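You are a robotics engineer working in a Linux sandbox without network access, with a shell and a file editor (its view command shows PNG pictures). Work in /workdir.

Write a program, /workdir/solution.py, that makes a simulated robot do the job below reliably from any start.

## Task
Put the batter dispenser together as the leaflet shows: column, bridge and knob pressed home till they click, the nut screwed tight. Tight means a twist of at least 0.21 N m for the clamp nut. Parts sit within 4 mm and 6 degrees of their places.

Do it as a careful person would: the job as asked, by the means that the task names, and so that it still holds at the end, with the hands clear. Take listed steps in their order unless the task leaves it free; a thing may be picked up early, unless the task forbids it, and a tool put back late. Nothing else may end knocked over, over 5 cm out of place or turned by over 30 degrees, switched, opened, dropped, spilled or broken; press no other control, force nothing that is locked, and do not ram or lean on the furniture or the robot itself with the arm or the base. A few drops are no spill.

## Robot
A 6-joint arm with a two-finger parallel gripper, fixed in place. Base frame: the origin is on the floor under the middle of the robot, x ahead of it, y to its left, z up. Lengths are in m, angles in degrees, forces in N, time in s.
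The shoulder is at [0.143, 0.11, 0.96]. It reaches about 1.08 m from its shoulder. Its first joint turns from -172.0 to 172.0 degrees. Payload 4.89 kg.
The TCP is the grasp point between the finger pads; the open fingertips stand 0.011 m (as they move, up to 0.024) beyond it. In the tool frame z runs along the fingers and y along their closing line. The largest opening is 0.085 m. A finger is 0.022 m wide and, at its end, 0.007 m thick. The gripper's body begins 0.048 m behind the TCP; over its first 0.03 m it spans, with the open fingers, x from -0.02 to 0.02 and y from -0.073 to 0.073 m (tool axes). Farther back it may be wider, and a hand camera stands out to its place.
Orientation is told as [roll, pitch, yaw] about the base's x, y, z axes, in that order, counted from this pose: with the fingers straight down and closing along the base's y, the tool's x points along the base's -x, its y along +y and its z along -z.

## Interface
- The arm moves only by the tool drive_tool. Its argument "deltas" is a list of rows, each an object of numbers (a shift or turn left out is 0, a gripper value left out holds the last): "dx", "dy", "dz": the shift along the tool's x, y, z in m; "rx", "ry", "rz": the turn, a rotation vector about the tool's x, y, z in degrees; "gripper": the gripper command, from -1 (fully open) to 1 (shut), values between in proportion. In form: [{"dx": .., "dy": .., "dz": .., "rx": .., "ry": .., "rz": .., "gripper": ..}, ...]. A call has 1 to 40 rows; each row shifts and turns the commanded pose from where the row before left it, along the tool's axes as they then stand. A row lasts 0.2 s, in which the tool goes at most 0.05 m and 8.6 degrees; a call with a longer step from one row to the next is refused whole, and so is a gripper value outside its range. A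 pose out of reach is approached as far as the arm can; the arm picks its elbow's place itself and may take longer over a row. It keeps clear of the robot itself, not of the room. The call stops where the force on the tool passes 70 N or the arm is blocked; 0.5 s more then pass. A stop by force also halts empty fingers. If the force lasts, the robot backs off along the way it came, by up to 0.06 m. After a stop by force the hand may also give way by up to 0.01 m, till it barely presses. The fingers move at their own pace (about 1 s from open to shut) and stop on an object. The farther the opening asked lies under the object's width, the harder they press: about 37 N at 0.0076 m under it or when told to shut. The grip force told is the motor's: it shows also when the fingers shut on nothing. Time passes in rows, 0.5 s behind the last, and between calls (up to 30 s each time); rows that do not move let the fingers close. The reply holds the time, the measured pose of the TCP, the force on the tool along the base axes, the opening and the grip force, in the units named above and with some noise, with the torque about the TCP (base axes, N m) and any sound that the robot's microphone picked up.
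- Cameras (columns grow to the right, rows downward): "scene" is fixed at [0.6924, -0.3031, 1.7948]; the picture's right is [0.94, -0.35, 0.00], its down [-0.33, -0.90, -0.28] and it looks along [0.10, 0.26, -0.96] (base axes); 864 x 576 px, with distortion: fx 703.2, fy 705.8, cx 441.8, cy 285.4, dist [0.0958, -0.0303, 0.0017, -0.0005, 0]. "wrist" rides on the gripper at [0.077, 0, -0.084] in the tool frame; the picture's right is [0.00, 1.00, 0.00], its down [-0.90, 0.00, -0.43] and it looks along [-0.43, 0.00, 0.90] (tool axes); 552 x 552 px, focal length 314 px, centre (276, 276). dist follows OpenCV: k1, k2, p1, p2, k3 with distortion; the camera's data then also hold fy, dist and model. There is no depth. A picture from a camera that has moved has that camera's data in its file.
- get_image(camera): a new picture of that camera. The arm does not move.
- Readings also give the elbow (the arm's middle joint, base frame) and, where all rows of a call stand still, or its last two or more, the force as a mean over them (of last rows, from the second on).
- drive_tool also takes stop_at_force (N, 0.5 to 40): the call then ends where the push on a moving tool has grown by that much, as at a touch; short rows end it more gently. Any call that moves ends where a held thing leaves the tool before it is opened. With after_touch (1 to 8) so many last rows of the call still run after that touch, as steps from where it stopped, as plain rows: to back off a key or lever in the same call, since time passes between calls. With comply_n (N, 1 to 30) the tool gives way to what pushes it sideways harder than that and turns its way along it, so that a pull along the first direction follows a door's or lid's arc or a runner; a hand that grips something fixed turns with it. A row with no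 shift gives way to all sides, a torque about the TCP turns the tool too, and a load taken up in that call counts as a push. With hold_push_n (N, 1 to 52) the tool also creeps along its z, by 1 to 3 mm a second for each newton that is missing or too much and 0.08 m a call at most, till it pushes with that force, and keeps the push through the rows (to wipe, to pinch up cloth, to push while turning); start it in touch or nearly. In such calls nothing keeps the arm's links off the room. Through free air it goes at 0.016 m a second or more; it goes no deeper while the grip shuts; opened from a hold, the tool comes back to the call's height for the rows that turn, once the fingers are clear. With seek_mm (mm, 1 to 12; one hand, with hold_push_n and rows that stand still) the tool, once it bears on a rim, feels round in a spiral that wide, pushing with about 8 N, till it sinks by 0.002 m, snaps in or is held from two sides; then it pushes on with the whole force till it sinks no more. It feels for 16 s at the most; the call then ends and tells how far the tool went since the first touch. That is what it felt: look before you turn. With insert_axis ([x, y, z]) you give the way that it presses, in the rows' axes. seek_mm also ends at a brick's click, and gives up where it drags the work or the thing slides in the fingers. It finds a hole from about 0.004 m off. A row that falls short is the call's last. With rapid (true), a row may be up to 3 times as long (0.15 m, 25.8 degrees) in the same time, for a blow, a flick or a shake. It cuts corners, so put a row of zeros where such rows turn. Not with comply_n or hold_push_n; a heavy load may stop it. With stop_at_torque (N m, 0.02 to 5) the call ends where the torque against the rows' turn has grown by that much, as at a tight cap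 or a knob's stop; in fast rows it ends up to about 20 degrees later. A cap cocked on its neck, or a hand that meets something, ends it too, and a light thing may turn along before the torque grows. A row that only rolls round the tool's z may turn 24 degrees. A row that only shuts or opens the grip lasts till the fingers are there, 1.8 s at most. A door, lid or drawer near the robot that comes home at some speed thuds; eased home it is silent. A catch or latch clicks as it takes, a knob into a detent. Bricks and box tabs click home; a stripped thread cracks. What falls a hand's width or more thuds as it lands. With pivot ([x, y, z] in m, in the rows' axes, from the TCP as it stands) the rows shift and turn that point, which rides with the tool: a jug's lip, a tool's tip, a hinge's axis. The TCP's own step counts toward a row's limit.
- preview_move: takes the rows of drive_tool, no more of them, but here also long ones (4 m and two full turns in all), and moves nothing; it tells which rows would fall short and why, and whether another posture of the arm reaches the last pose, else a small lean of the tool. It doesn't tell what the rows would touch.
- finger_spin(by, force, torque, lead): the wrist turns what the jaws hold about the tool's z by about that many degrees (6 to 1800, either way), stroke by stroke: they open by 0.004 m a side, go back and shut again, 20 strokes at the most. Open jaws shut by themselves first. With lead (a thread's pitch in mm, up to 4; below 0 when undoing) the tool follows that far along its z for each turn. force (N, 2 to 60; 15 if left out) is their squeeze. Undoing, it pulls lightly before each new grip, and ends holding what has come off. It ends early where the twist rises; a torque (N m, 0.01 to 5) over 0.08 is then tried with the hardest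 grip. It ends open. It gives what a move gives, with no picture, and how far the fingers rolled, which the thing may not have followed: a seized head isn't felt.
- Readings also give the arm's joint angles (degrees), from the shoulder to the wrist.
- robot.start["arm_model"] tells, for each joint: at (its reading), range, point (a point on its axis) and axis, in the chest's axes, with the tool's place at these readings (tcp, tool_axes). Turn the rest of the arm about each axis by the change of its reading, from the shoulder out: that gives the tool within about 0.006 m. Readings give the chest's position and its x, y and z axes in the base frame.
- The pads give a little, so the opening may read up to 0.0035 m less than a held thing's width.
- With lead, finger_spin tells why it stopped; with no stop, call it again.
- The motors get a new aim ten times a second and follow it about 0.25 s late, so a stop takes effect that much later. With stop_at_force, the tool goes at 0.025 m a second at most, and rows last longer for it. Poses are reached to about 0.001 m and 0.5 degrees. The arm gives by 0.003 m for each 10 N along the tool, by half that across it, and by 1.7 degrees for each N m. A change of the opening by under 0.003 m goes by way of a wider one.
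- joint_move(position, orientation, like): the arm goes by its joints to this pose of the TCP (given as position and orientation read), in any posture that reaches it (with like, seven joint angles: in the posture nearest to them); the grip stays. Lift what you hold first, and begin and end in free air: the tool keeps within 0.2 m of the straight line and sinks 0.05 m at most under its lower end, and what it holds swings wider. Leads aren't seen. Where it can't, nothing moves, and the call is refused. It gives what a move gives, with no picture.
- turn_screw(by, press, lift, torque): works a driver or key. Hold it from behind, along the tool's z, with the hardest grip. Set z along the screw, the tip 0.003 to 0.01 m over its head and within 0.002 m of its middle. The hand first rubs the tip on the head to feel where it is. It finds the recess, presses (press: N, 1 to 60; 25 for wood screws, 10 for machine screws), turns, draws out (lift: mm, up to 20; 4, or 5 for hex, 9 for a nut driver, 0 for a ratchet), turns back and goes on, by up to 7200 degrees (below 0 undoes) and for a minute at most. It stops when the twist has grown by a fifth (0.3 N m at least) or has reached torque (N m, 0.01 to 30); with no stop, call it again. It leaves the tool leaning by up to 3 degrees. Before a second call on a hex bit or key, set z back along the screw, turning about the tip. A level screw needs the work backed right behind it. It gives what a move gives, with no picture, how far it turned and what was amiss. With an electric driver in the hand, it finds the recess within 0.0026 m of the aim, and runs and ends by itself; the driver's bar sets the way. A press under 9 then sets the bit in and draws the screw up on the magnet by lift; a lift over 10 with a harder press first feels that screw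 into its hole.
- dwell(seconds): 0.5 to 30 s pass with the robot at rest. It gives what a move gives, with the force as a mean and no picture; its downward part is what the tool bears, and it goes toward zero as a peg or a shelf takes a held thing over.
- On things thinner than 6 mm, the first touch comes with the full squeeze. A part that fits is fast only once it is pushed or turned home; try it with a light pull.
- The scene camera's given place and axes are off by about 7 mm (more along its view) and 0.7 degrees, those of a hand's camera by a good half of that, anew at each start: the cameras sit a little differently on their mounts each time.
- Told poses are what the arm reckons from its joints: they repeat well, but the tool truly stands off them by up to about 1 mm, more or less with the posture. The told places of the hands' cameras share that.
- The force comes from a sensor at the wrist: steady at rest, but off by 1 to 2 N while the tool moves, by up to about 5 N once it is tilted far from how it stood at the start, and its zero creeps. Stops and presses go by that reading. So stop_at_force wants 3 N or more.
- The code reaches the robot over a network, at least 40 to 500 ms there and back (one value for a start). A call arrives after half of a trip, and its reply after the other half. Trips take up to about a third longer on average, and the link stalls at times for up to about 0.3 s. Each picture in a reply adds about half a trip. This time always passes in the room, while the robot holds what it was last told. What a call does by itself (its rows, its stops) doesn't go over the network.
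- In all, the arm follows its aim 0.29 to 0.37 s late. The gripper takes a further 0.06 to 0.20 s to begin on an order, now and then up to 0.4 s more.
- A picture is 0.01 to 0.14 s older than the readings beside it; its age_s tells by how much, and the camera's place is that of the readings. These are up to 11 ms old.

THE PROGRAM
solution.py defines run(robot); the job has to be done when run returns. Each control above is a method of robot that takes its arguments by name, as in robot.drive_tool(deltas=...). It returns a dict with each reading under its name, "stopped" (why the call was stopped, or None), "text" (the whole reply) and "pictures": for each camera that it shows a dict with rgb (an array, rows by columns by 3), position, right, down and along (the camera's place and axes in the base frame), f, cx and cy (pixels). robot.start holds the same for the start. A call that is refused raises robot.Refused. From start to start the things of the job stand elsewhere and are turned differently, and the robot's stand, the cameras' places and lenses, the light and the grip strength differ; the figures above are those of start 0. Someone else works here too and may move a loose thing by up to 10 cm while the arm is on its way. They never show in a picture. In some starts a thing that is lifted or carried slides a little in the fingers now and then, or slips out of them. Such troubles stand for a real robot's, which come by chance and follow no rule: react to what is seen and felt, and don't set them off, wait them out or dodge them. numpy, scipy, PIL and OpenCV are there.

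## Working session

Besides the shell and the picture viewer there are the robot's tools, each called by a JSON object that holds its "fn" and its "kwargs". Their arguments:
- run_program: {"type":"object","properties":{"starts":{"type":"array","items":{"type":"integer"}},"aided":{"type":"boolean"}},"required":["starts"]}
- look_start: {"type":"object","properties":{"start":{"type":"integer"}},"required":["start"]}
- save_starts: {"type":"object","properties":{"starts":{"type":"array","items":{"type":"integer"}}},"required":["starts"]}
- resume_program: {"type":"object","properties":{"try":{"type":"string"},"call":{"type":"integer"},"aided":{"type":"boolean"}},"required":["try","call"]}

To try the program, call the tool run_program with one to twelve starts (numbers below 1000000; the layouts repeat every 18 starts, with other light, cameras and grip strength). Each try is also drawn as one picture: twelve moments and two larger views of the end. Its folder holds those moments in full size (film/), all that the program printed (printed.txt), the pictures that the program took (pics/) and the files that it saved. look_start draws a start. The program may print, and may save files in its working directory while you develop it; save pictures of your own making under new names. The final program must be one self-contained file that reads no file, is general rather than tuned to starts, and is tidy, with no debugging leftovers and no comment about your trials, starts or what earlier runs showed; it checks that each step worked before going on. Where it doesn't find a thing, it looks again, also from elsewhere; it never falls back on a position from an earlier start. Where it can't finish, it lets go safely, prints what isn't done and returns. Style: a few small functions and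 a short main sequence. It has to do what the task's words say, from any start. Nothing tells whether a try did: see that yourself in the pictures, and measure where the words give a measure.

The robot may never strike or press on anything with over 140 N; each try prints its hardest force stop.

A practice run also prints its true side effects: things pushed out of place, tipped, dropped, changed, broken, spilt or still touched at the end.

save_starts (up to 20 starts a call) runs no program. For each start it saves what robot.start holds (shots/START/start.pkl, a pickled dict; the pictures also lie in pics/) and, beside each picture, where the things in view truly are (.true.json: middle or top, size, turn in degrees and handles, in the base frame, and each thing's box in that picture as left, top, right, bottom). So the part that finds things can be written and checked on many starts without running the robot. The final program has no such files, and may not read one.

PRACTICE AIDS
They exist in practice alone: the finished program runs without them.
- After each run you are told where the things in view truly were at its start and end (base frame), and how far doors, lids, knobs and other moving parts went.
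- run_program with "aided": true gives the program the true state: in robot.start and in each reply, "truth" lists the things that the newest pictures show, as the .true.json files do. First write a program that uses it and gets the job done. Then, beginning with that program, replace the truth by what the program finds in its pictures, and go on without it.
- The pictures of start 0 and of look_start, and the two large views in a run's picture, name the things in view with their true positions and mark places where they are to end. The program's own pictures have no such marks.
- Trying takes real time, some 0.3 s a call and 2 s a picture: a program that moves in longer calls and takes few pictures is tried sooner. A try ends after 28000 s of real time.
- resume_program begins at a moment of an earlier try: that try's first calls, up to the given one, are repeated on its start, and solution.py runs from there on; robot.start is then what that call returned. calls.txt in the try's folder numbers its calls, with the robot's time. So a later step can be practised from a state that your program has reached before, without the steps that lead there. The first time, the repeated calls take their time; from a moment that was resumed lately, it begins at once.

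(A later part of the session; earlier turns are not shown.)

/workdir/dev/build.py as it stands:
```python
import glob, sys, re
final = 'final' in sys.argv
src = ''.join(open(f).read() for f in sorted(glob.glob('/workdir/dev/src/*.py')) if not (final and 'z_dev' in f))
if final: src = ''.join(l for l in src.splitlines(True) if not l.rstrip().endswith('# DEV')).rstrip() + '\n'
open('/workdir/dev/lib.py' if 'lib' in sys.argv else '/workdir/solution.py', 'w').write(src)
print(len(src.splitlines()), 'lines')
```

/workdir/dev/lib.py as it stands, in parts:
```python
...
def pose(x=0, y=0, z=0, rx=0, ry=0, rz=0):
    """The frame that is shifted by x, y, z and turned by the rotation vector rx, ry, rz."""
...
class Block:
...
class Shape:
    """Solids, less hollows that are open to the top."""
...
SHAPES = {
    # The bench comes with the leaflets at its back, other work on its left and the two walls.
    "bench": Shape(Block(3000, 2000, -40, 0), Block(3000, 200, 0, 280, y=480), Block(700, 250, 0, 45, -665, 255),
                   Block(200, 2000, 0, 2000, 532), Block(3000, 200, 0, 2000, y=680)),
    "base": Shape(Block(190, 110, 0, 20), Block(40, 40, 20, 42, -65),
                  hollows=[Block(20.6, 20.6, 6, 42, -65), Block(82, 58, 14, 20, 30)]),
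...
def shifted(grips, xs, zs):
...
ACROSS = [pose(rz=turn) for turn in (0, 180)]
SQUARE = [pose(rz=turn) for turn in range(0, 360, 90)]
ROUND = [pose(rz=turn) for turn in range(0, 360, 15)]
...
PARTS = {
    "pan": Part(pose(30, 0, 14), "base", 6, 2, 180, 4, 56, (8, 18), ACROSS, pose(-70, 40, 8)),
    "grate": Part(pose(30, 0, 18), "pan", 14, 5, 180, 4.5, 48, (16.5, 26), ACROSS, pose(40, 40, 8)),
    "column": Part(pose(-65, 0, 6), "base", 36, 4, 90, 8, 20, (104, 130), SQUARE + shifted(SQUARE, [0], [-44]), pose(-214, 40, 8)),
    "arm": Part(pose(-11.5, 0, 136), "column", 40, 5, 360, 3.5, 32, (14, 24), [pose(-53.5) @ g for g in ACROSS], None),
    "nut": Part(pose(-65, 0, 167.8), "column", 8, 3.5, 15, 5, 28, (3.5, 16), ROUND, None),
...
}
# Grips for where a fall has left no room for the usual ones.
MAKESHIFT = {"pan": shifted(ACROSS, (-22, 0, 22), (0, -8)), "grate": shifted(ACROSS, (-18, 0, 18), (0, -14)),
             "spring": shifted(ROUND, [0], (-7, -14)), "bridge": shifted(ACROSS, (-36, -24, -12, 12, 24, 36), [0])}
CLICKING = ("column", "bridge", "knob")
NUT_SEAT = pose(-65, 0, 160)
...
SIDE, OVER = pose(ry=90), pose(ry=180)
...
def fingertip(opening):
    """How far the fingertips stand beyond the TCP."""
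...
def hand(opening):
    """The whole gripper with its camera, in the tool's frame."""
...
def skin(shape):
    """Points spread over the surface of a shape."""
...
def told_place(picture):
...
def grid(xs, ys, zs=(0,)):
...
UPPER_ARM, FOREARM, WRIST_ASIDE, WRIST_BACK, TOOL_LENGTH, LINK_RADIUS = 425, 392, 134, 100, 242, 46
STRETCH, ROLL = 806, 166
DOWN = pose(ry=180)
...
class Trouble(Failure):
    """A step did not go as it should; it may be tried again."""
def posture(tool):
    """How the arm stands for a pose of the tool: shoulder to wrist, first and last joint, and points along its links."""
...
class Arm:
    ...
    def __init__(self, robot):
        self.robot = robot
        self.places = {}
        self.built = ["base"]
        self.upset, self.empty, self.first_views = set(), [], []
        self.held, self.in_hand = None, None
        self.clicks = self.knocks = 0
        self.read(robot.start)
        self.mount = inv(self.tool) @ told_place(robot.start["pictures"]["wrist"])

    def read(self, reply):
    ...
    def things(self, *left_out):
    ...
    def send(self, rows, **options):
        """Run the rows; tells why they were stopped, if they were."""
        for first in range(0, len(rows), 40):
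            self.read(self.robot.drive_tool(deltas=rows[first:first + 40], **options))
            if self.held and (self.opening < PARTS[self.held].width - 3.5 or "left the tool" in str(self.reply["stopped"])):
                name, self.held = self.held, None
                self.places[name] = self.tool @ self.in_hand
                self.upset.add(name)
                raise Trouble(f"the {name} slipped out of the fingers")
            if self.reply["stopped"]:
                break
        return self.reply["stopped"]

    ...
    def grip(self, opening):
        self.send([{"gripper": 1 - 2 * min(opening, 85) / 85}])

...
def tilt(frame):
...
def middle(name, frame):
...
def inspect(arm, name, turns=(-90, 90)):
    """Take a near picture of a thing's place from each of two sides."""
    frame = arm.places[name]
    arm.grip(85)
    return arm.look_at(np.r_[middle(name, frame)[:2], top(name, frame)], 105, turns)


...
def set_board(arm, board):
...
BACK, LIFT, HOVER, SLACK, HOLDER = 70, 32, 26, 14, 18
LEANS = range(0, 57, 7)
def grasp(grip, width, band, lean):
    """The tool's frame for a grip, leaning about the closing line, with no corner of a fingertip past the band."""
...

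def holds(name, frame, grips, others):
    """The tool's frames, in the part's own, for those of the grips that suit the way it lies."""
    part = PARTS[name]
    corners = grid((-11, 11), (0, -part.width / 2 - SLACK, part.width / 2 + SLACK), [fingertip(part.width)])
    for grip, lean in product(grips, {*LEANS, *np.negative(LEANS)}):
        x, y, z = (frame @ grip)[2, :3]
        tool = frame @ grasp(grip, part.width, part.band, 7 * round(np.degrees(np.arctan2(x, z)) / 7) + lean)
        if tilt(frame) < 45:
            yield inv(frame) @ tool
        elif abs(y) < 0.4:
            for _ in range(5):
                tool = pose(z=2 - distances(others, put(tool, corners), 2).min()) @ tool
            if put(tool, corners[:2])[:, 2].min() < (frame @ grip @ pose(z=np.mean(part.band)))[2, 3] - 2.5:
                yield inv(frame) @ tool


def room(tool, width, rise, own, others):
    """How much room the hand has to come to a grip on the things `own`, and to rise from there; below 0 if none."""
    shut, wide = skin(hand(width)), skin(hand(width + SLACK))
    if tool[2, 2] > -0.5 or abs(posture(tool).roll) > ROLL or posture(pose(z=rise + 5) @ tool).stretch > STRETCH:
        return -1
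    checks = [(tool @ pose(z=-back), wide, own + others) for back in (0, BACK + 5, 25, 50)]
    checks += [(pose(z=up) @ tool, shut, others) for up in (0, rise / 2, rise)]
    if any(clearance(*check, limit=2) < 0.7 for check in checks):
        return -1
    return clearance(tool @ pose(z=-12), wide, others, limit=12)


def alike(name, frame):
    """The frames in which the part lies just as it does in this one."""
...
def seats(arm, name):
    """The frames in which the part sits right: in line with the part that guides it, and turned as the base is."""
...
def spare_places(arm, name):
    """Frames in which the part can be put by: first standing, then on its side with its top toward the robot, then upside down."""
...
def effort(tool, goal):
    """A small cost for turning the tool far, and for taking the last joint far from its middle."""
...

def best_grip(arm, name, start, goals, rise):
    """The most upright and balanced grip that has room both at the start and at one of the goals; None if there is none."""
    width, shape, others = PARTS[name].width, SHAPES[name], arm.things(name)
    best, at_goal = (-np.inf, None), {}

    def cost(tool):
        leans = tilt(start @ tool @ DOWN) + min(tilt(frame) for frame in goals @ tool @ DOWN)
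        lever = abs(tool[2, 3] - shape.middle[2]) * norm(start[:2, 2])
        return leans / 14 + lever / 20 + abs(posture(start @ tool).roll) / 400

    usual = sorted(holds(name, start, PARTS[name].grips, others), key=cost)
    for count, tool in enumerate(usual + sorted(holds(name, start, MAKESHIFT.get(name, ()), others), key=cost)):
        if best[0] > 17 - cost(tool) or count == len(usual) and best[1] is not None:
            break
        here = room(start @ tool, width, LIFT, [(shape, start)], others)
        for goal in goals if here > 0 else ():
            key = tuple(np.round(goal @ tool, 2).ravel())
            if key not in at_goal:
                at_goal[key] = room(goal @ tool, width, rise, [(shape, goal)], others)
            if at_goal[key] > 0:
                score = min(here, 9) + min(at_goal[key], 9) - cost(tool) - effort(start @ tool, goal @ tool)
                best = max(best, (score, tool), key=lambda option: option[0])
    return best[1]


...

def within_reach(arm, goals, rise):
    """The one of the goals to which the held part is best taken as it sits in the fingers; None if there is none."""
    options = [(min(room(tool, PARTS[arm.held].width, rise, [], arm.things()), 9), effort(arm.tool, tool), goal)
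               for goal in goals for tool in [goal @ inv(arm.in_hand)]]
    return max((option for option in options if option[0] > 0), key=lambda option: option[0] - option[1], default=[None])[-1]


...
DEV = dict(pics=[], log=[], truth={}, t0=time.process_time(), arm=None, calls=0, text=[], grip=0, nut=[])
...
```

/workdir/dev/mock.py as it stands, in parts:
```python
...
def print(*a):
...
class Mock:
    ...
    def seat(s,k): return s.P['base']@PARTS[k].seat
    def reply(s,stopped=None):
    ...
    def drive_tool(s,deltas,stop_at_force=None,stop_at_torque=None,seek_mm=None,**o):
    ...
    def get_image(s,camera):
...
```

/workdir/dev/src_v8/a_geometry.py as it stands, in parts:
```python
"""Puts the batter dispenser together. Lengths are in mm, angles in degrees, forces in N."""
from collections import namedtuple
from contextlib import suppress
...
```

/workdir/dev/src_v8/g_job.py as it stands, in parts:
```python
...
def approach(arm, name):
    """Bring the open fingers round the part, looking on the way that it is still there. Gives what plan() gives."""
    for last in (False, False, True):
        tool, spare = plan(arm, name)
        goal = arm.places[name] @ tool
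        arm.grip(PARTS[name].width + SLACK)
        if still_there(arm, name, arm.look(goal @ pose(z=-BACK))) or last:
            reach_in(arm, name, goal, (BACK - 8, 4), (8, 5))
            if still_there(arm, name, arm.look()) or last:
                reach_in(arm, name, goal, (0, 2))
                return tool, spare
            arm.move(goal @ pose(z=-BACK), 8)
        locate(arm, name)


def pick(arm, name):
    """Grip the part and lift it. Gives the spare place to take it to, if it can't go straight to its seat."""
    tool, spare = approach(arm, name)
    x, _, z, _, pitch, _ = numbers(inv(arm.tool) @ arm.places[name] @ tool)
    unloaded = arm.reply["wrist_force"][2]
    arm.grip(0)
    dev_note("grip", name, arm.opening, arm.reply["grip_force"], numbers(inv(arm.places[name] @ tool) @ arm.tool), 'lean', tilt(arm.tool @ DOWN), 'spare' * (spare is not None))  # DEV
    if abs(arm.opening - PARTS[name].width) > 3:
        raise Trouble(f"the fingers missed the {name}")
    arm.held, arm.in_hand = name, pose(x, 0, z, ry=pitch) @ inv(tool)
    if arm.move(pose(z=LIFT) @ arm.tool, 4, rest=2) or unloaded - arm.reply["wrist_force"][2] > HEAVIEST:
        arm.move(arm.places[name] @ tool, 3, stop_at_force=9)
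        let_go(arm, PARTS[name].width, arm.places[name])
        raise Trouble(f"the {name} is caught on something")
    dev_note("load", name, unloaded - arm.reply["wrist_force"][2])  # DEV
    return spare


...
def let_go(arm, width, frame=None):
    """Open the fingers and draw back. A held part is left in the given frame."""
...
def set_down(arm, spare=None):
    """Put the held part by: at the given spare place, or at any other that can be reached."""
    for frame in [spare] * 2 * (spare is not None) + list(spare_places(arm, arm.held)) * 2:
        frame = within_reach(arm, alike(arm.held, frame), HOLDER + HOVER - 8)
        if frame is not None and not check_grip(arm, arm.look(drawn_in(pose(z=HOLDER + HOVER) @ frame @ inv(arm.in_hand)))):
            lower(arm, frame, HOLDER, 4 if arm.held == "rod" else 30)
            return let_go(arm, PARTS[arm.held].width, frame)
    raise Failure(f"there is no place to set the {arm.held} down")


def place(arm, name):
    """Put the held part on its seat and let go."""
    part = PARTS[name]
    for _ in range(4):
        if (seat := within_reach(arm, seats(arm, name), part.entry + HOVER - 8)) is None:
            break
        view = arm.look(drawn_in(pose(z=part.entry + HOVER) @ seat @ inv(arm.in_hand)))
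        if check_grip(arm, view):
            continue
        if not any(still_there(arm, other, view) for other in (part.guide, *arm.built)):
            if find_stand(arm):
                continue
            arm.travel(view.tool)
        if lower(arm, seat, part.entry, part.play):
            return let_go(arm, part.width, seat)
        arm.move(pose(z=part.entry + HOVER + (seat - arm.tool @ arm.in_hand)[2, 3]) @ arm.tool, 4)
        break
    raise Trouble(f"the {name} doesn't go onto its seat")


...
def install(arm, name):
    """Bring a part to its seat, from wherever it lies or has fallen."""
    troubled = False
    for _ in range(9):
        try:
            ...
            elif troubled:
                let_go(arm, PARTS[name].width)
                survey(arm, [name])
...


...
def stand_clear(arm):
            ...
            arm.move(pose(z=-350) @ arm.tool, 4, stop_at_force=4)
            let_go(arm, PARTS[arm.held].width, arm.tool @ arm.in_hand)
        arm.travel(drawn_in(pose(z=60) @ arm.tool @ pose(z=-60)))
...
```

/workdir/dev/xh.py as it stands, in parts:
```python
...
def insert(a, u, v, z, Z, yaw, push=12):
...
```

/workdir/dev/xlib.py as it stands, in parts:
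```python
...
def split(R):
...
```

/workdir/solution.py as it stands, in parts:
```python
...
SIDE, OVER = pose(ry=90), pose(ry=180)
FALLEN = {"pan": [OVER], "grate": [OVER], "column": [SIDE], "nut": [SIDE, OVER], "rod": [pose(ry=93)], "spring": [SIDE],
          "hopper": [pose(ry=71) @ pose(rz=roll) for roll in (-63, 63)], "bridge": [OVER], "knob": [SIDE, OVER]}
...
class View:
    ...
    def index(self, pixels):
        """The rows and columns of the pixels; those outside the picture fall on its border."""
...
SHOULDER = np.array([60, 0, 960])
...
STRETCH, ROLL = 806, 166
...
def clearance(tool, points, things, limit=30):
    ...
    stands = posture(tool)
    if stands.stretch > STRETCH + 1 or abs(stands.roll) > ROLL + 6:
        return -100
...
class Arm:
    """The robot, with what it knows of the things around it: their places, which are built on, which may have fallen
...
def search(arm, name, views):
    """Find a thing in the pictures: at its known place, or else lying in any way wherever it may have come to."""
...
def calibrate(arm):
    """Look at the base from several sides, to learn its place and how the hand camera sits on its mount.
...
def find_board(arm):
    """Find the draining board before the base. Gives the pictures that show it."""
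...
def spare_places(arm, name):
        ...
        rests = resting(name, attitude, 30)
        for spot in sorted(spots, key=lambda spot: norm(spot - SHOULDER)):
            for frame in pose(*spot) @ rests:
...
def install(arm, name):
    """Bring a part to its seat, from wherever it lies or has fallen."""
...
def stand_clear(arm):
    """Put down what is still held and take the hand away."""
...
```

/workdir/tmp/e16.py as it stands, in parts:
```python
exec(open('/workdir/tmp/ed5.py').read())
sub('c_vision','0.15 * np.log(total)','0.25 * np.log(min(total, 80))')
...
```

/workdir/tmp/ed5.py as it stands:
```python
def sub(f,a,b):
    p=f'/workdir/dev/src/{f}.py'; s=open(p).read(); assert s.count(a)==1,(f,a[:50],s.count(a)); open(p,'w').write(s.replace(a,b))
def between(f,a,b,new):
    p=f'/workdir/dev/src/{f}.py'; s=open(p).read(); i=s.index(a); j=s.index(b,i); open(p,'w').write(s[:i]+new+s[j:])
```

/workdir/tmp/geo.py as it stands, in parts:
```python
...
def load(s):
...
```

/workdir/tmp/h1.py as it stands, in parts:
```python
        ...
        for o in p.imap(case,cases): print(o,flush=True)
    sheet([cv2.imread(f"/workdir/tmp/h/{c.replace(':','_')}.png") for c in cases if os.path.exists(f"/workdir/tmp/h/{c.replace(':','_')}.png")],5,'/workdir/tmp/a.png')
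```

```bash
cd /workdir && python - <<'E'
exec(open('/workdir/tmp/ed5.py').read())
between('b_parts','# Grips for where a fall','CLICKING =','''# Grips for where a fall has left no room for the usual ones, each kind with its width and band.
AXIAL = [pose(rx=side) for side in (-90, 90)]
MAKESHIFT = {
    "pan": [(56, (8, 18), shifted(ACROSS, (-22, 0, 22), (0, -8))), (80, (8, 18), shifted(SQUARE[1::2], [0], (0.5, -7)))],
    "grate": [(48, (16.5, 26), shifted(ACROSS, (-18, 0, 18), (0, -14)))],
    "nut": [(16, (-11, 11), shifted(AXIAL, [0], [8]))],
    "spring": [(19, (14, 36), shifted(ROUND, [0], (-7, -14))), (36, (-9, 9), shifted(AXIAL, [0], [18]))],
    "bridge": [(26, (9, 19), shifted(ACROSS, (-36, -24, -12, 12, 24, 36), [0]))],
    "knob": [(30, (-11, 11), shifted(AXIAL, [0], [15]))],
}
''')
sub('b_parts','''    # The bench comes with the leaflets at its back, other work on its left and the two walls.
    "bench": Shape(Block(3000, 2000, -40, 0), Block(3000, 200, 0, 280, y=480), Block(700, 250, 0, 45, -665, 255),
                   Block(200, 2000, 0, 2000, 532), Block(3000, 200, 0, 2000, y=680)),''','''    # The bench comes with the leaflets that lean away at its back, other work on its left and the two walls.
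    "bench": Shape(Block(3000, 2000, -40, 0), Block(3000, 200, 0, 20, y=480), Block(3000, 200, 0, 60, y=488),
                   Block(3000, 200, 0, 280, y=500), Block(700, 250, 0, 45, -665, 255),
                   Block(200, 2000, 0, 2000, 532), Block(3000, 200, 0, 2000, y=680)),''')
sub('d_arm','self.opening < PARTS[self.held].width - 3.5','self.opening < self.width - 3.5')
sub('d_arm','''        self.held, self.in_hand = None, None
''','''        self.held, self.in_hand, self.width = None, None, 0
''')
sub('d_arm','1 - 2 * min(opening, 85) / 85','1 - 2 * min(opening, WIDEST) / WIDEST')
sub('d_arm','STRETCH, ROLL = 806, 166','STRETCH, ROLL, WIDEST = 806, 166, 85')
sub('e_find','arm.grip(85)','arm.grip(WIDEST)')
between('f_plan','def holds(','        if tilt(frame) < 45:\n            yield','''def holds(frame, width, band, grips, others):
    """The tool's frames, in a part's own, for those of the grips that suit the way it lies."""
    corners = grid((-11, 11), (0, -width / 2 - SLACK, width / 2 + SLACK), [fingertip(width)])
    for grip, lean in product(grips, {*LEANS, *np.negative(LEANS)}):
        x, y, z = (frame @ grip)[2, :3]
        tool = frame @ grasp(grip, width, band, 7 * round(np.degrees(np.arctan2(x, z)) / 7) + lean)
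''')
sub('f_plan','np.mean(part.band)','np.mean(band)')
sub('f_plan','skin(hand(width + SLACK))','skin(hand(min(width + SLACK, WIDEST)))')
between('f_plan','def best_grip(','def within_reach','''def best_tool(arm, name, kind, start, goals, rise):
    """The most upright and balanced grip of a kind that has room both at the start and at one of the goals, or None."""
    width, shape, others = kind[0], SHAPES[name], arm.things(name)
    best, at_goal = (-np.inf, None), {}

    def cost(tool):
        leans = tilt(start @ tool @ DOWN) + min(tilt(frame) for frame in goals @ tool @ DOWN)
        lever = abs(tool[2, 3] - shape.middle[2]) * norm(start[:2, 2])
        return leans / 14 + lever / 20 + abs(posture(start @ tool).roll) / 400

    for tool in sorted(holds(start, *kind, others), key=cost):
        if best[0] > 17 - cost(tool):
            break
        here = room(start @ tool, width, LIFT, [(shape, start)], others)
        for goal in goals if here > 0 else ():
            key = tuple(np.round(goal @ tool, 2).ravel())
            if key not in at_goal:
                at_goal[key] = room(goal @ tool, width, rise, [(shape, goal)], others)
            if at_goal[key] > 0:
                score = min(here, 9) + min(at_goal[key], 9) - cost(tool) - effort(start @ tool, goal @ tool)
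                best = max(best, (score, tool), key=lambda option: option[0])
    return best[1]


def best_grip(arm, name, start, goals, rise):
    """The tool's frame and the width for the best usual grip, or else for a makeshift one; None if there is neither."""
    part = PARTS[name]
    for kind in [(part.width, part.band, part.grips), *MAKESHIFT.get(name, ())]:
        if (tool := best_tool(arm, name, kind, start, goals, rise)) is not None:
            return tool, kind[0]
    return None


def plan(arm, name):
    """A grip that takes the part to its seat. Failing that, a grip and a spare place that bring it a step nearer."""
    start, goals, rise = arm.places[name], seats(arm, name), PARTS[name].entry + HOVER
    if grip := best_grip(arm, name, start, goals, rise):
        return *grip, None
    for spare in spare_places(arm, name):
        nearer = tilt(start) > tilt(spare) - 45 if tilt(spare) > 45 else best_grip(arm, name, spare, goals, rise)
        if nearer and (grip := best_grip(arm, name, start, alike(name, spare), HOLDER + HOVER)):
            return *grip, spare
    arm.empty.append(middle(name, arm.places.pop(name)))
    raise Trouble(f"there is no way to grip the {name} where it was seen")


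''')
sub('f_plan','room(tool, PARTS[arm.held].width, rise','room(tool, arm.width, rise')
sub('g_job','''Gives what plan() gives."""''','''Gives the planned grip and spare place."""''')
sub('g_job','tool, spare = plan(arm, name)','tool, arm.width, spare = plan(arm, name)')
sub('g_job','arm.grip(PARTS[name].width + SLACK)','arm.grip(arm.width + SLACK)')
sub('g_job','abs(arm.opening - PARTS[name].width) > 3','abs(arm.opening - arm.width) > 3')
sub('g_job','let_go(arm, PARTS[name].width, arm.places[name])','let_go(arm, arm.width, arm.places[name])')
sub('g_job','return let_go(arm, PARTS[arm.held].width, frame)','return let_go(arm, arm.width, frame)')
sub('g_job','return let_go(arm, part.width, seat)','return let_go(arm, arm.width, seat)')
sub('g_job','let_go(arm, PARTS[name].width)','let_go(arm, max(arm.width, arm.opening - SLACK))')
sub('g_job','let_go(arm, PARTS[arm.held].width, arm.tool @ arm.in_hand)','let_go(arm, arm.width, arm.tool @ arm.in_hand)')
E
python dev/build.py lib; grep -n "def install" -A20 dev/src/g_job.py
cat > tmp/q1.py <<'E'
# planner on made-up rest poses: q1.py CASE
import os; os.environ['OMP_NUM_THREADS']='1'
import sys,time; sys.path.insert(0,'/workdir/dev')
from lib import *
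import lib
np.set_printoptions(suppress=True,precision=0)
class Fake(Arm):
    def __init__(s,xy,name):
        s.places={}; s.held=None; s.empty=[]; B=pose(*xy,740,rz=-45); set_board(s,B); s.places['base']=B@pose(y=175); s.built=['base']
        for k in PARTS:
            if k==name: break
            s.places[k]=s.places['base']@(NUT_SEAT if k=='nut' else PARTS[k].seat); s.built.append(k)
def chain(a,name):
    out=[]; t0=time.time(); ok=False
    for _ in range(4):
        out.append(f't{tilt(a.places[name]):.0f}')
        try: tool,w,spare=plan(a,name)
        except Trouble: out.append('NO GRIP'); break
        out.append(f'w{w} lean{tilt(a.places[name]@tool@DOWN):.0f}')
        if spare is None: out.append('-> seat'); ok=True; break
        a.places[name]=spare
    return ok,' '.join(out)+f' {time.time()-t0:.0f}s'
def lying(name,c,att,yaw):
    f=pose(rz=yaw)@att; return pose(*(np.array(c)-middle(name,f)))@f
def case(k):
    xy,name,f={'216':((704,-88),'pan',lying('pan',(745,-4,755),pose(rx=-12),-47)),'222':((668,18),'grate',lying('grate',(894,236,753),OVER,-45)),
      '219':((810,-124),'spring',lying('spring',(997,-367,749.2),SIDE,73)),'219b':((810,-124),'spring',lying('spring',(997,-367,749.2),SIDE,-107)),
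      '107':((810,88),'knob',lying('knob',(1116,-138,755),SIDE,117))}[k]
    a=Fake(xy,name); a.places[name]=f; return k,chain(a,name)[1]
if __name__=='__main__':
    from multiprocessing import Pool
    with Pool(2) as p:
        for o in p.imap(case,sys.argv[1:]): print(*o,flush=True)
E
timeout 300 python tmp/q1.py 216 222 219 219b 107
```

```text
1461 lines
160:def install(arm, name):
161-    """Bring a part to its seat, from wherever it lies or has fallen."""
162-    troubled = False
163-    for _ in range(9):
164-        try:
165-            if arm.held:
166-                set_down(arm)
167-            elif troubled:
168-                let_go(arm, max(arm.width, arm.opening - SLACK))
169-                survey(arm, [name])
170-            troubled = False
171-            if attempt(arm, name):
172-                arm.upset.discard(name)
173-                return arm.built.append(name)
174-        except Trouble as trouble:
175-            print(f"Trying again: {trouble}.")
176-            dev_note("TROUBLE", trouble)  # DEV
177-            troubled = True
178-    raise Failure(f"the {name} can't be brought to its seat")
179-
180-
216 t12 w80 lean12 -> seat 1s
222 t180 w48 lean51 t90 w48 lean34 t0 w48 lean0 -> seat 223s
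219 t90 w36 lean22 t90 w19 lean34 t0 w19 lean14 -> seat 40s
219b t90 w36 lean22 t90 w19 lean34 t0 w19 lean14 -> seat 41s
107 t90 NO GRIP 37s
```

```bash
cd /workdir && python - <<'E'
exec(open('/workdir/tmp/ed5.py').read())
sub('f_plan','''    for spare in spare_places(arm, name):
        nearer = tilt(start) > tilt(spare) - 45 if tilt(spare) > 45 else best_grip(arm, name, spare, goals, rise)
        if nearer and (grip := best_grip(arm, name, start, alike(name, spare), HOLDER + HOVER)):
            return *grip, spare
''','''    for spare in spare_places(arm, name) if best_grip(arm, name, start, start[None], LIFT) else ():
        if not -45 < tilt(start) - tilt(spare) < 2 * max(LEANS):
            continue
        grip = best_grip(arm, name, start, alike(name, spare), HOLDER + HOVER)
        if grip and (tilt(spare) > 45 or best_grip(arm, name, spare, goals, rise)):
            return *grip, spare
''')
sub('g_job','''    troubled = False
    for _ in range(9):
        try:''','''    troubled, troubles = False, Counter()
    for _ in range(12):
        try:''')
sub('g_job','''            troubled = True
    raise Failure''','''            troubled = True
            troubles[str(trouble)] += 1
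            if troubles[str(trouble)] > 4:
                break
    raise Failure''')
sub('a_geometry','import namedtuple','import Counter, namedtuple')
E
python dev/build.py lib; timeout 300 python tmp/q1.py 222 219 216; for s in 216 219 222; do python - $s <<'E'
import sys
L=[l.split() for l in open(f'/workdir/runs/029_start{sys.argv[1]}/calls.txt')]
# list the grip-shut calls are unknown; print gaps of 30 s (long computing = search)
print(sys.argv[1],[(l[0],l[1]) for p,l in zip(L,L[1:]) if float(l[1])-float(p[1])>24][:14])
E
done
```

```text
1466 lines
222 t180 w48 lean51 t90 w48 lean34 t0 w48 lean0 -> seat 7s
219 t90 w36 lean22 t90 w19 lean34 t0 w19 lean14 -> seat 23s
216 t12 w80 lean12 -> seat 1s
216 [('21', '90.6'), ('52', '194.3'), ('67', '262.8'), ('87', '337.1'), ('102', '403.9'), ('112', '453.7'), ('127', '520.3'), ('137', '570.2'), ('152', '637.0'), ('162', '686.8'), ('177', '753.6'), ('187', '803.5'), ('202', '870.2'), ('212', '920.0')]
219 [('21', '95.9'), ('49', '202.4'), ('59', '260.8'), ('434', '1286.6'), ('499', '1554.7'), ('524', '1658.8'), ('537', '1722.3'), ('562', '1821.5'), ('572', '1877.8'), ('582', '1932.0'), ('600', '2014.7'), ('644', '2186.4'), ('707', '2471.3'), ('732', '2570.0')]
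222 [('21', '92.2'), ('83', '268.8'), ('98', '338.0'), ('108', '389.7'), ('123', '459.1'), ('133', '510.8'), ('148', '579.3'), ('158', '637.4'), ('168', '693.0'), ('183', '763.5'), ('193', '821.3'), ('203', '877.0'), ('218', '946.2'), ('228', '997.9')]
```

```bash
cd /workdir && cat > tmp/resume_tail.py <<'E'


_set_board = set_board
def set_board(arm, board):
    _set_board(arm, board)
    for k in arm.built[1:]:
        arm.places[k] = arm.places["base"] @ (NUT_SEAT if k == "nut" else PARTS[k].seat)


class Resumed:
    def __init__(s, robot):
        s.robot = robot
        s.start = robot.drive_tool(deltas=[{}])
        s.start["pictures"] = robot.get_image(camera="wrist")["pictures"]
    def __getattr__(s, k): return getattr(s.robot, k)


def run(robot):
    import time
    arm = Arm(Resumed(robot))
    x = arm.tool[:2, 3]
    name, xy, at = min([("pan", (704, -88), (745, -4)), ("grate", (668, 18), (894, 236)), ("spring", (810, -124), (997, -367))], key=lambda c: norm(x - c[2]))
    print("case", name, x.round())
    arm.built += list(PARTS)[:list(PARTS).index(name)]
    arm.places["base"] = pose(*xy, 740, rz=-45) @ pose(y=175)
    near = calibrate(arm); far = find_board(arm)
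    arm.places[name] = pose(*at, 740); arm.upset.add(name); arm.first_views = far
    for k in PARTS:
        if k not in arm.built and k != name: search(arm, k, near + far)
    global plan
    _plan = plan
    def plan(arm, name):
        t = tilt(arm.places[name]); m = middle(name, arm.places[name]).round(); r = _plan(arm, name)
        print("plan", name, m, f"tilt {t:.0f} width {r[1]} spare", None if r[2] is None else (middle(name, r[2]).round(), round(tilt(r[2]))), "t", arm.reply["clock"]); return r
    try:
        install(arm, name); print("installed")
    except Failure as f: print("FAILED", f)
    stand_clear(arm)
E
python dev/build.py final && cat tmp/resume_tail.py >> solution.py; for s in 216:102 222:98 219:537; do sed -n "$((${s#*:}-2)),${s#*:}p" runs/029_start${s%:*}/calls.txt | tr '\n' ';'; echo; done
```

```text
1334 lines
100 372.6 s drive_tool;101 372.6 s get_image;102 403.9 s drive_tool;
96 306.3 s drive_tool;97 306.5 s get_image;98 338.0 s drive_tool;
535 1690.0 s drive_tool;536 1690.3 s get_image;537 1722.3 s drive_tool;
```

{"fn": "resume_program", "kwargs": {"try": "029_start216", "call": 101}}

```text
start 216: the program ran to its end; ended at 1237 s after 290 calls; force stops 0; side effects: none; picture: runs/030_start216/film.png
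truly, at the start (base frame, m): drip pan middle [0.682, -0.011, 0.757], turned -45.0 degrees; drip grate middle [0.76, -0.088, 0.761], turned -45.0 degrees; ring arm middle [0.552, -0.036, 0.772], turned 143.0 degrees; batter hopper middle [0.85, -0.187, 0.801], turned -45.0 degrees; plunger rod middle [0.622, 0.05, 0.822], turned -45.0 degrees; return spring middle [0.722, -0.285, 0.758], turned -42.0 degrees; stand column middle [0.581, 0.091, 0.833], turned -45.0 degrees; clamp nut middle [0.984, -0.278, 0.748], turned 8.0 degrees; guide bridge middle [0.68, -0.127, 0.759], turned -45.0 degrees; plunger knob middle [0.928, -0.354, 0.755], turned -45.0 degrees; draining board middle [0.704, -0.088, 0.755], turned -45.0 degrees
truly, at the end (base frame, m): drip pan middle [0.499, 0.173, 0.78], turned 30.0 degrees; drip grate middle [0.753, -0.098, 0.761], turned -30.0 degrees; ring arm middle [0.553, -0.036, 0.772], turned 143.0 degrees; batter hopper middle [0.79, -0.195, 0.801], turned -48.0 degrees; plunger rod middle [0.622, 0.05, 0.822], turned -45.0 degrees; return spring middle [0.722, -0.285, 0.758], turned -42.0 degrees; stand column middle [0.581, 0.091, 0.833], turned -45.0 degrees; clamp nut middle [0.984, -0.278, 0.748], turned 8.0 degrees; guide bridge middle [0.68, -0.127, 0.759], turned -45.0 degrees; plunger knob middle [0.928, -0.354, 0.755], turned -45.0 degrees; folded yellow t-shirt middle [0.59, 0.35, 0.771], turned -44.0 degrees; folded yellow t-shirt middle [0.594, 0.36, 0.75], turned -46.0 degrees; drip needle middle [0.356, 0.465, 0.792], turned 135.0 degrees; draining board middle [0.704, -0.088, 0.755], turned -45.0 degrees; coffee flask middle [0.454, 0.494, 0.776], turned -45.0 degrees; drip needle middle [0.316, 0.504, 0.792], turned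 135.0 degrees
case pan [744.  -4.]
plan pan [745.  -4. 754.] tilt 168 width 80 spare (array([943., -89., 749.]), 180) t 486.9
plan pan [943. -89. 748.] tilt 180 width 56 spare (array([498., 174., 779.]), 90) t 569.3
plan pan [499. 174. 777.] tilt 90 width 56 spare None t 638.4
plan pan [499. 174. 777.] tilt 90 width 56 spare None t 657.6
plan pan [499. 174. 777.] tilt 90 width 56 spare None t 677.6
Trying again: the fingers missed the pan.
plan pan [499. 174. 777.] tilt 90 width 56 spare None t 774.0
plan pan [499. 174. 777.] tilt 90 width 56 spare None t 793.9
plan pan [499. 174. 777.] tilt 90 width 56 spare None t 813.3
Trying again: the fingers missed the pan.
plan pan [499. 174. 777.] tilt 90 width 56 spare None t 910.1
plan pan [499. 174. 777.] tilt 90 width 56 spare None t 930.2
plan pan [499. 174. 777.] tilt 90 width 56 spare None t 949.0
Trying again: the fingers missed the pan.
plan pan [499. 174. 777.] tilt 90 width 56 spare None t 1045.3
plan pan [499. 174. 777.] tilt 90 width 56 spare None t 1064.3
plan pan [499. 174. 777.] tilt 90 width 56 spare None t 1083.2
Trying again: the fingers missed the pan.
plan pan [499. 174. 777.] tilt 90 width 56 spare None t 1178.9
plan pan [499. 174. 777.] tilt 90 width 56 spare None t 1198.5
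plan pan [499. 174. 777.] tilt 90 width 56 spare None t 1217.5
Trying again: the fingers missed the pan.
FAILED the pan can't be brought to its seat
```

```bash
cd /workdir && python dev/build.py final && python - <<'E'
import glob, cv2, numpy as np, re, os, time
p=sorted(glob.glob('runs/030_start216/pics/*_wrist.png'), key=lambda p:int(re.findall(r'(\d+)_wrist',p)[0]))
print(len(p), time.ctime(os.path.getmtime(p[0])), time.ctime(os.path.getmtime(p[-1])), time.ctime(os.path.getmtime('runs/030_start216/solution.py')))
n=[int(re.findall(r'(\d+)_wrist',f)[0]) for f in p]; print(n)
k=len(p)-60 if len(p)>100 else 0
sel=p[-72:][12:42] if len(p)>72 else p[12:42]
ims=[cv2.putText(cv2.resize(cv2.imread(f)[60:460,76:476],(300,300)),f.split('/')[-1][:3],(5,20),0,0.6,(0,255,255),2) for f in sel]
cv2.imwrite('tmp/a.png',np.vstack([np.hstack(ims[i:i+6]) for i in range(0,30,6)]))
E
```

```text
1334 lines
104 Thu Jan  1 00:00:00 1970 Thu Jan  1 00:00:00 1970 Thu Dec 24 05:02:22 2026
[124, 126, 128, 131, 133, 135, 137, 140, 142, 144, 146, 148, 152, 154, 157, 159, 163, 165, 169, 172, 177, 186, 188, 191, 193, 197, 200, 205, 214, 216, 219, 221, 225, 228, 230, 233, 236, 238, 242, 245, 251, 253, 255, 258, 261, 264, 267, 269, 272, 275, 277, 280, 284, 286, 289, 292, 298, 301, 303, 305, 308, 311, 314, 316, 319, 322, 324, 327, 330, 333, 336, 339, 345, 347, 349, 351, 355, 357, 360, 362, 365, 368, 370, 373, 377, 379, 382, 385, 391, 393, 395, 397, 401, 403, 406, 408, 411, 414, 416, 419, 422, 425, 428, 431]
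```

View /workdir/tmp/a.png

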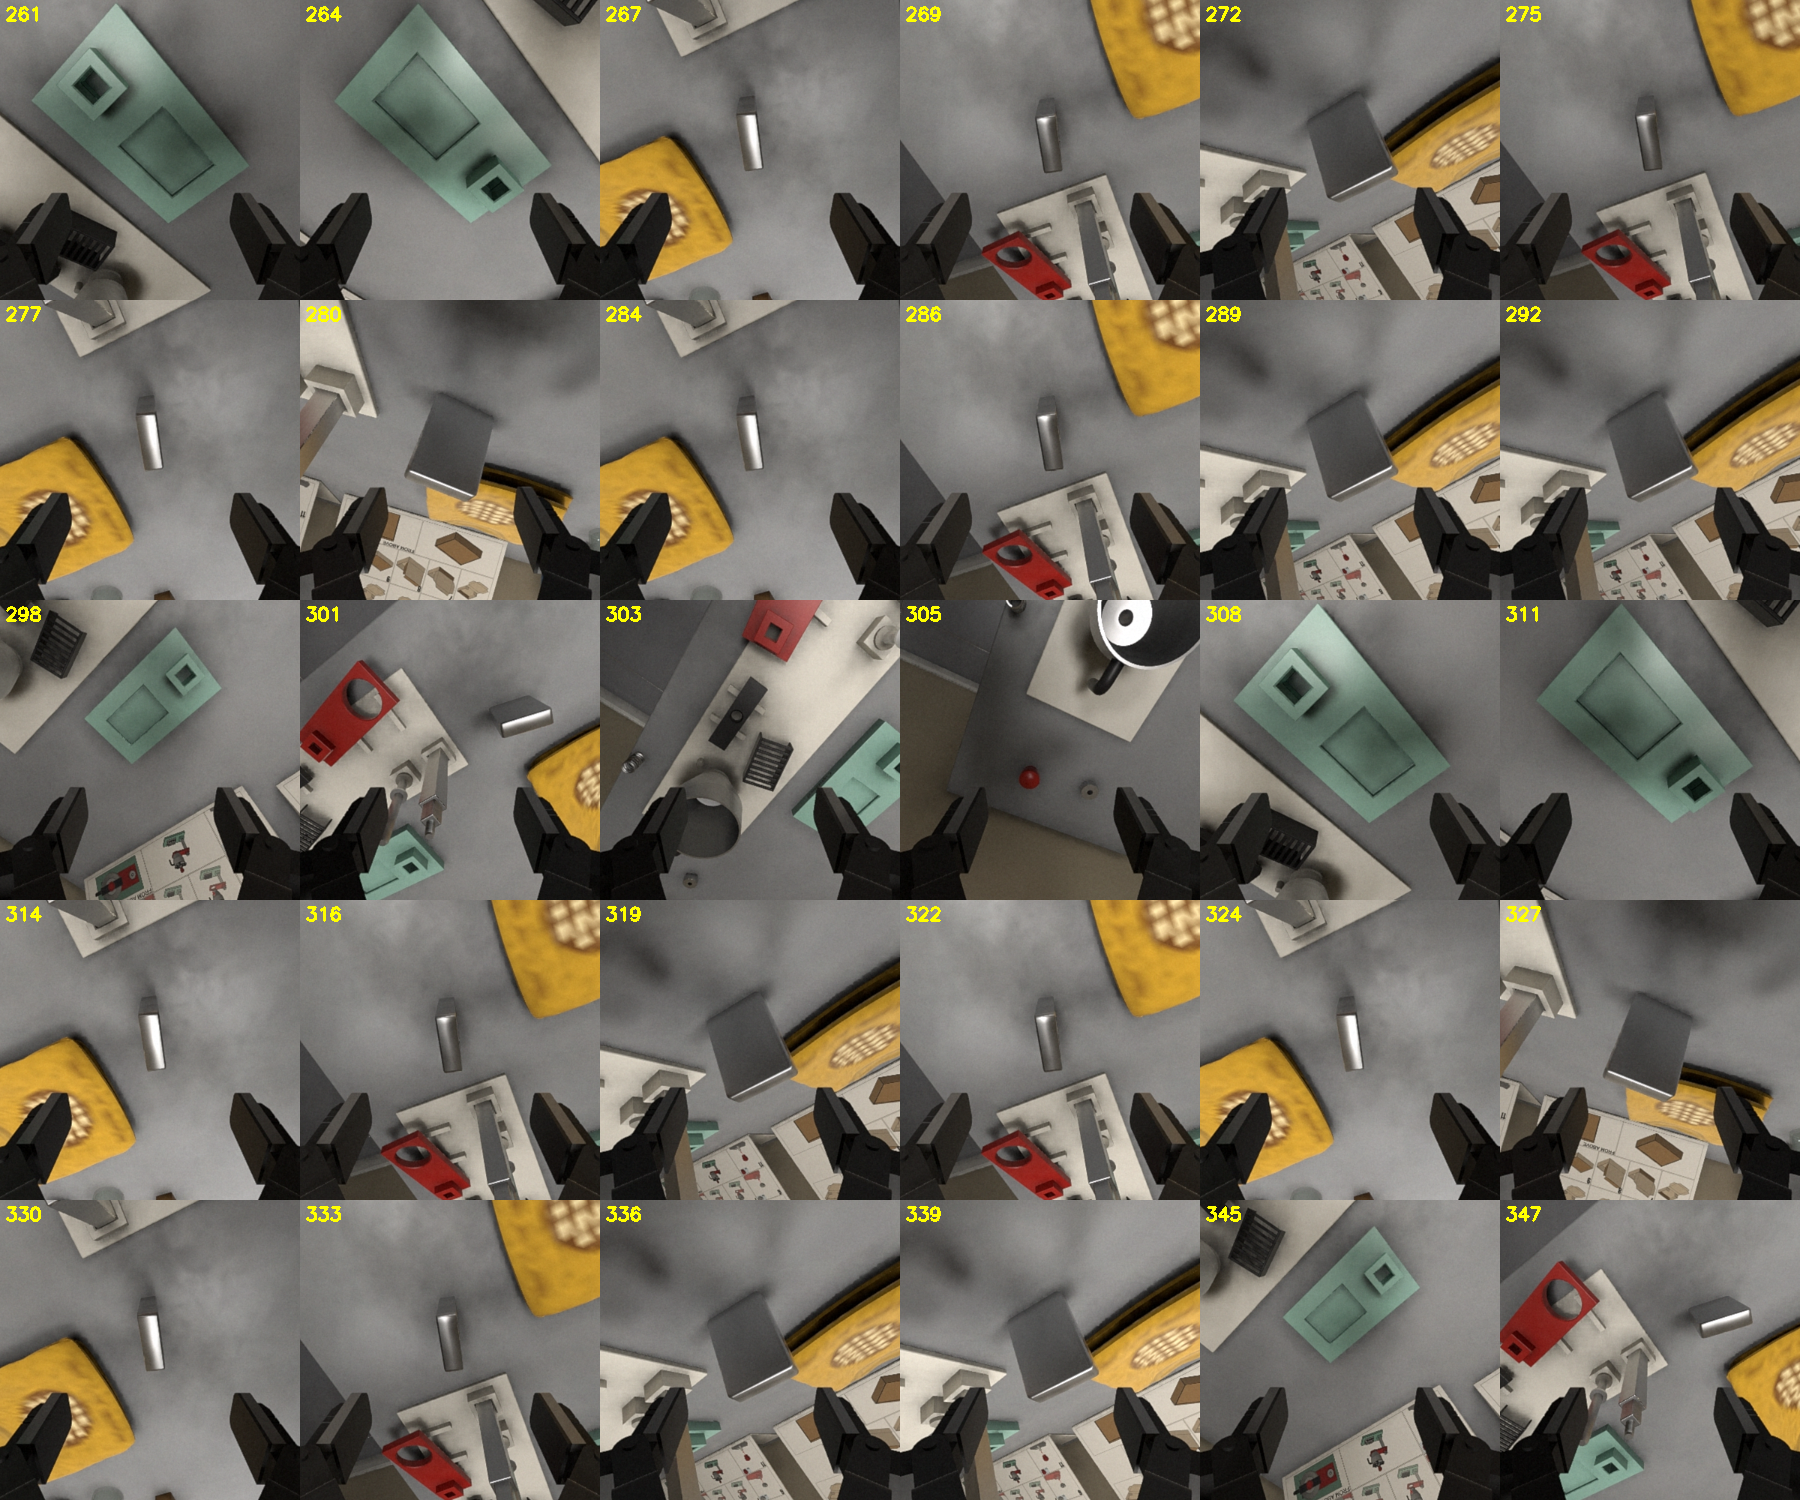

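```bash
cd /workdir && timeout 120 python - <<'E'
import sys, glob, json, re; sys.path.insert(0,'dev')
from lib import *
np.set_printoptions(suppress=True,precision=0)
M=pose(77,0,-84); M[:3,:3]=Rotation.from_matrix(np.c_[[0,1,0],[-.9,0,-.43],[-.43,0,.9]]).as_matrix()
def tool(f): return told_place(json.load(open(f)))@inv(M)
for n in (225,228,230,233,236,238,242,245,251,272,280,289,292):
    t=tool(f'runs/030_start216/pics/{n}_wrist.json'); s=posture(t); print(n,t[:3,3],'z',(t[:3,2]*100),'y',t[:3,1]*100,f'stretch {s.stretch:.0f} roll {s.roll:.0f}')
for r in ('028','029','027'):
    v=sorted((round(posture(tool(f)).stretch),f.split('/')[1][-3:]) for f in glob.glob(f'runs/{r}_start*/pics/*wrist.json')); print(r,v[:14],v[40],v[100])
E
```

```text
225 [450. 149. 856.] z [ 55.  29. -78.] y [-72.  64. -27.] stretch 151 roll -59
228 [499. 175. 921.] z [  -0.    0. -100.] y [-93. -37.   0.] stretch 408 roll -106
230 [499. 175. 921.] z [  -0.   -0. -100.] y [93. 37. -0.] stretch 408 roll 74
233 [450. 149. 855.] z [ 55.  28. -79.] y [-7. 95. 30.] stretch 153 roll -4
236 [499. 175. 923.] z [   0.    0. -100.] y [93. 37.  0.] stretch 408 roll 74
238 [499. 175. 922.] z [  -0.    0. -100.] y [-93. -36.   0.] stretch 409 roll -106
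242 [450. 149. 855.] z [ 55.  28. -79.] y [-72.  64. -27.] stretch 152 roll -60
245 [450. 149. 855.] z [ 55.  28. -79.] y [-72.  64. -27.] stretch 152 roll -60
251 [ 826.   37. 1039.] z [   0.    0. -100.] y [ -5. 100.   0.] stretch 729 roll -10
272 [450. 150. 855.] z [ 55.  28. -79.] y [-6. 95. 30.] stretch 153 roll -4
280 [450. 148. 855.] z [ 54.  30. -79.] y [-73.  63. -27.] stretch 152 roll -60
289 [450. 150. 855.] z [ 55.  29. -78.] y [-6. 95. 30.] stretch 152 roll -4
292 [450. 150. 855.] z [ 55.  29. -79.] y [-6. 95. 30.] stretch 152 roll -4
028 [(209, '205'), (215, '207'), (223, '206'), (224, '205'), (224, '206'), (226, '207'), (279, '204'), (293, '204'), (313, '210'), (313, '210'), (318, '207'), (319, '207'), (320, '208'), (320, '208')] (396, '210') (444, '206')
029 [(210, '223'), (228, '223'), (292, '221'), (313, '212'), (316, '221'), (321, '221'), (321, '221'), (321, '221'), (322, '221'), (324, '223'), (324, '223'), (325, '212'), (340, '221'), (342, '213')] (398, '223') (463, '220')
027 [(152, '108'), (152, '108'), (187, '105'), (298, '102'), (308, '102'), (311, '104'), (312, '110'), (312, '110'), (320, '102'), (323, '104'), (341, '113'), (343, '105'), (346, '106'), (351, '105')] (381, '105') (435, '108')
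```

```bash
cd /workdir && python - <<'E'
exec(open('/workdir/tmp/ed5.py').read())
sub('d_arm','STRETCH, ROLL, WIDEST = 806, 166, 85','FOLDED, EASY, STRETCH, ROLL, WIDEST = 175, 630, 806, 166, 85')
sub('d_arm','if stands.stretch > STRETCH + 1 or abs','if not FOLDED < stands.stretch <= STRETCH + 1 or abs')
sub('f_plan','key=lambda spot: norm(spot - SHOULDER)','key=lambda spot: abs(norm(spot - SHOULDER) - EASY)')
sub('b_parts','FALLEN = {"pan": [OVER], "grate"','FALLEN = {"grate"')
E
python dev/build.py lib; python dev/build.py final; grep -n "def route" -A18 solution.py | sed -n 3,6p
(TAG=a timeout 420 python dev/mock.py 10 2>&1 | tail -4 | cut -c1-200) & (TAG=b timeout 420 python dev/mock.py 6 drop:grate:0,180,0:5,314 2>&1 | tail -5 | cut -c1-200) ; wait
```

```text
1466 lines
1334 lines
541-    options = []
542-    at_start, at_goal = (min(clearance(end, points, things), 6) for end in (start, goal))
543-    for inward, height in product((0, 90), np.arange(min(start[2, 3], goal[2, 3]), 1300, 30)):
544-        corners = [drawn_in(pose(*unit(SHOULDER[:2] - end[:2, 3]) * inward, max(0, height - end[2, 3])) @ end)
[665 #296 p62] SCREWED 19 grip 40 torques [(30, 69)]
The nut took 0.30 N m.
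END pan 0.1/0/0 grate 0.2/-0/0 column 0.3/0/0 arm 0.0/0/0 nut 0.0/0/0 hopper 0.3/-0/0 rod 0.4/0/0 spring 0.4/0/0 bridge 0.5/0/0 knob 0.4/0/0
clicks 3 cpu 248 clock 1045.000000000065
Trying again: the grate slipped out of the fingers.
  mock: released grate off seat [-356.65 -122.65   17.54   58.08  -75.76   58.18] low 740.0
  mock: released grate off seat [-245.02   -5.02  -17.92   -0.00    0.04 -134.93] low 740.1
```

```bash
cd /workdir && tail -3 runs/900_startb/log.txt | cut -c1-160; grep -c "sits" runs/900_startb/log.txt; python dev/build.py final && cp solution.py dev/final_v9.py && cp -r dev/src dev/src_v9; grep -c "dev_\|DEV\|truth\|Resumed" solution.py; pgrep -fa mock.py
```

```text
1334 lines
0
tail: cannot open 'runs/900_startb/log.txt' for reading: No such file or directory
grep: runs/900_startb/log.txt: No such file or directory
```

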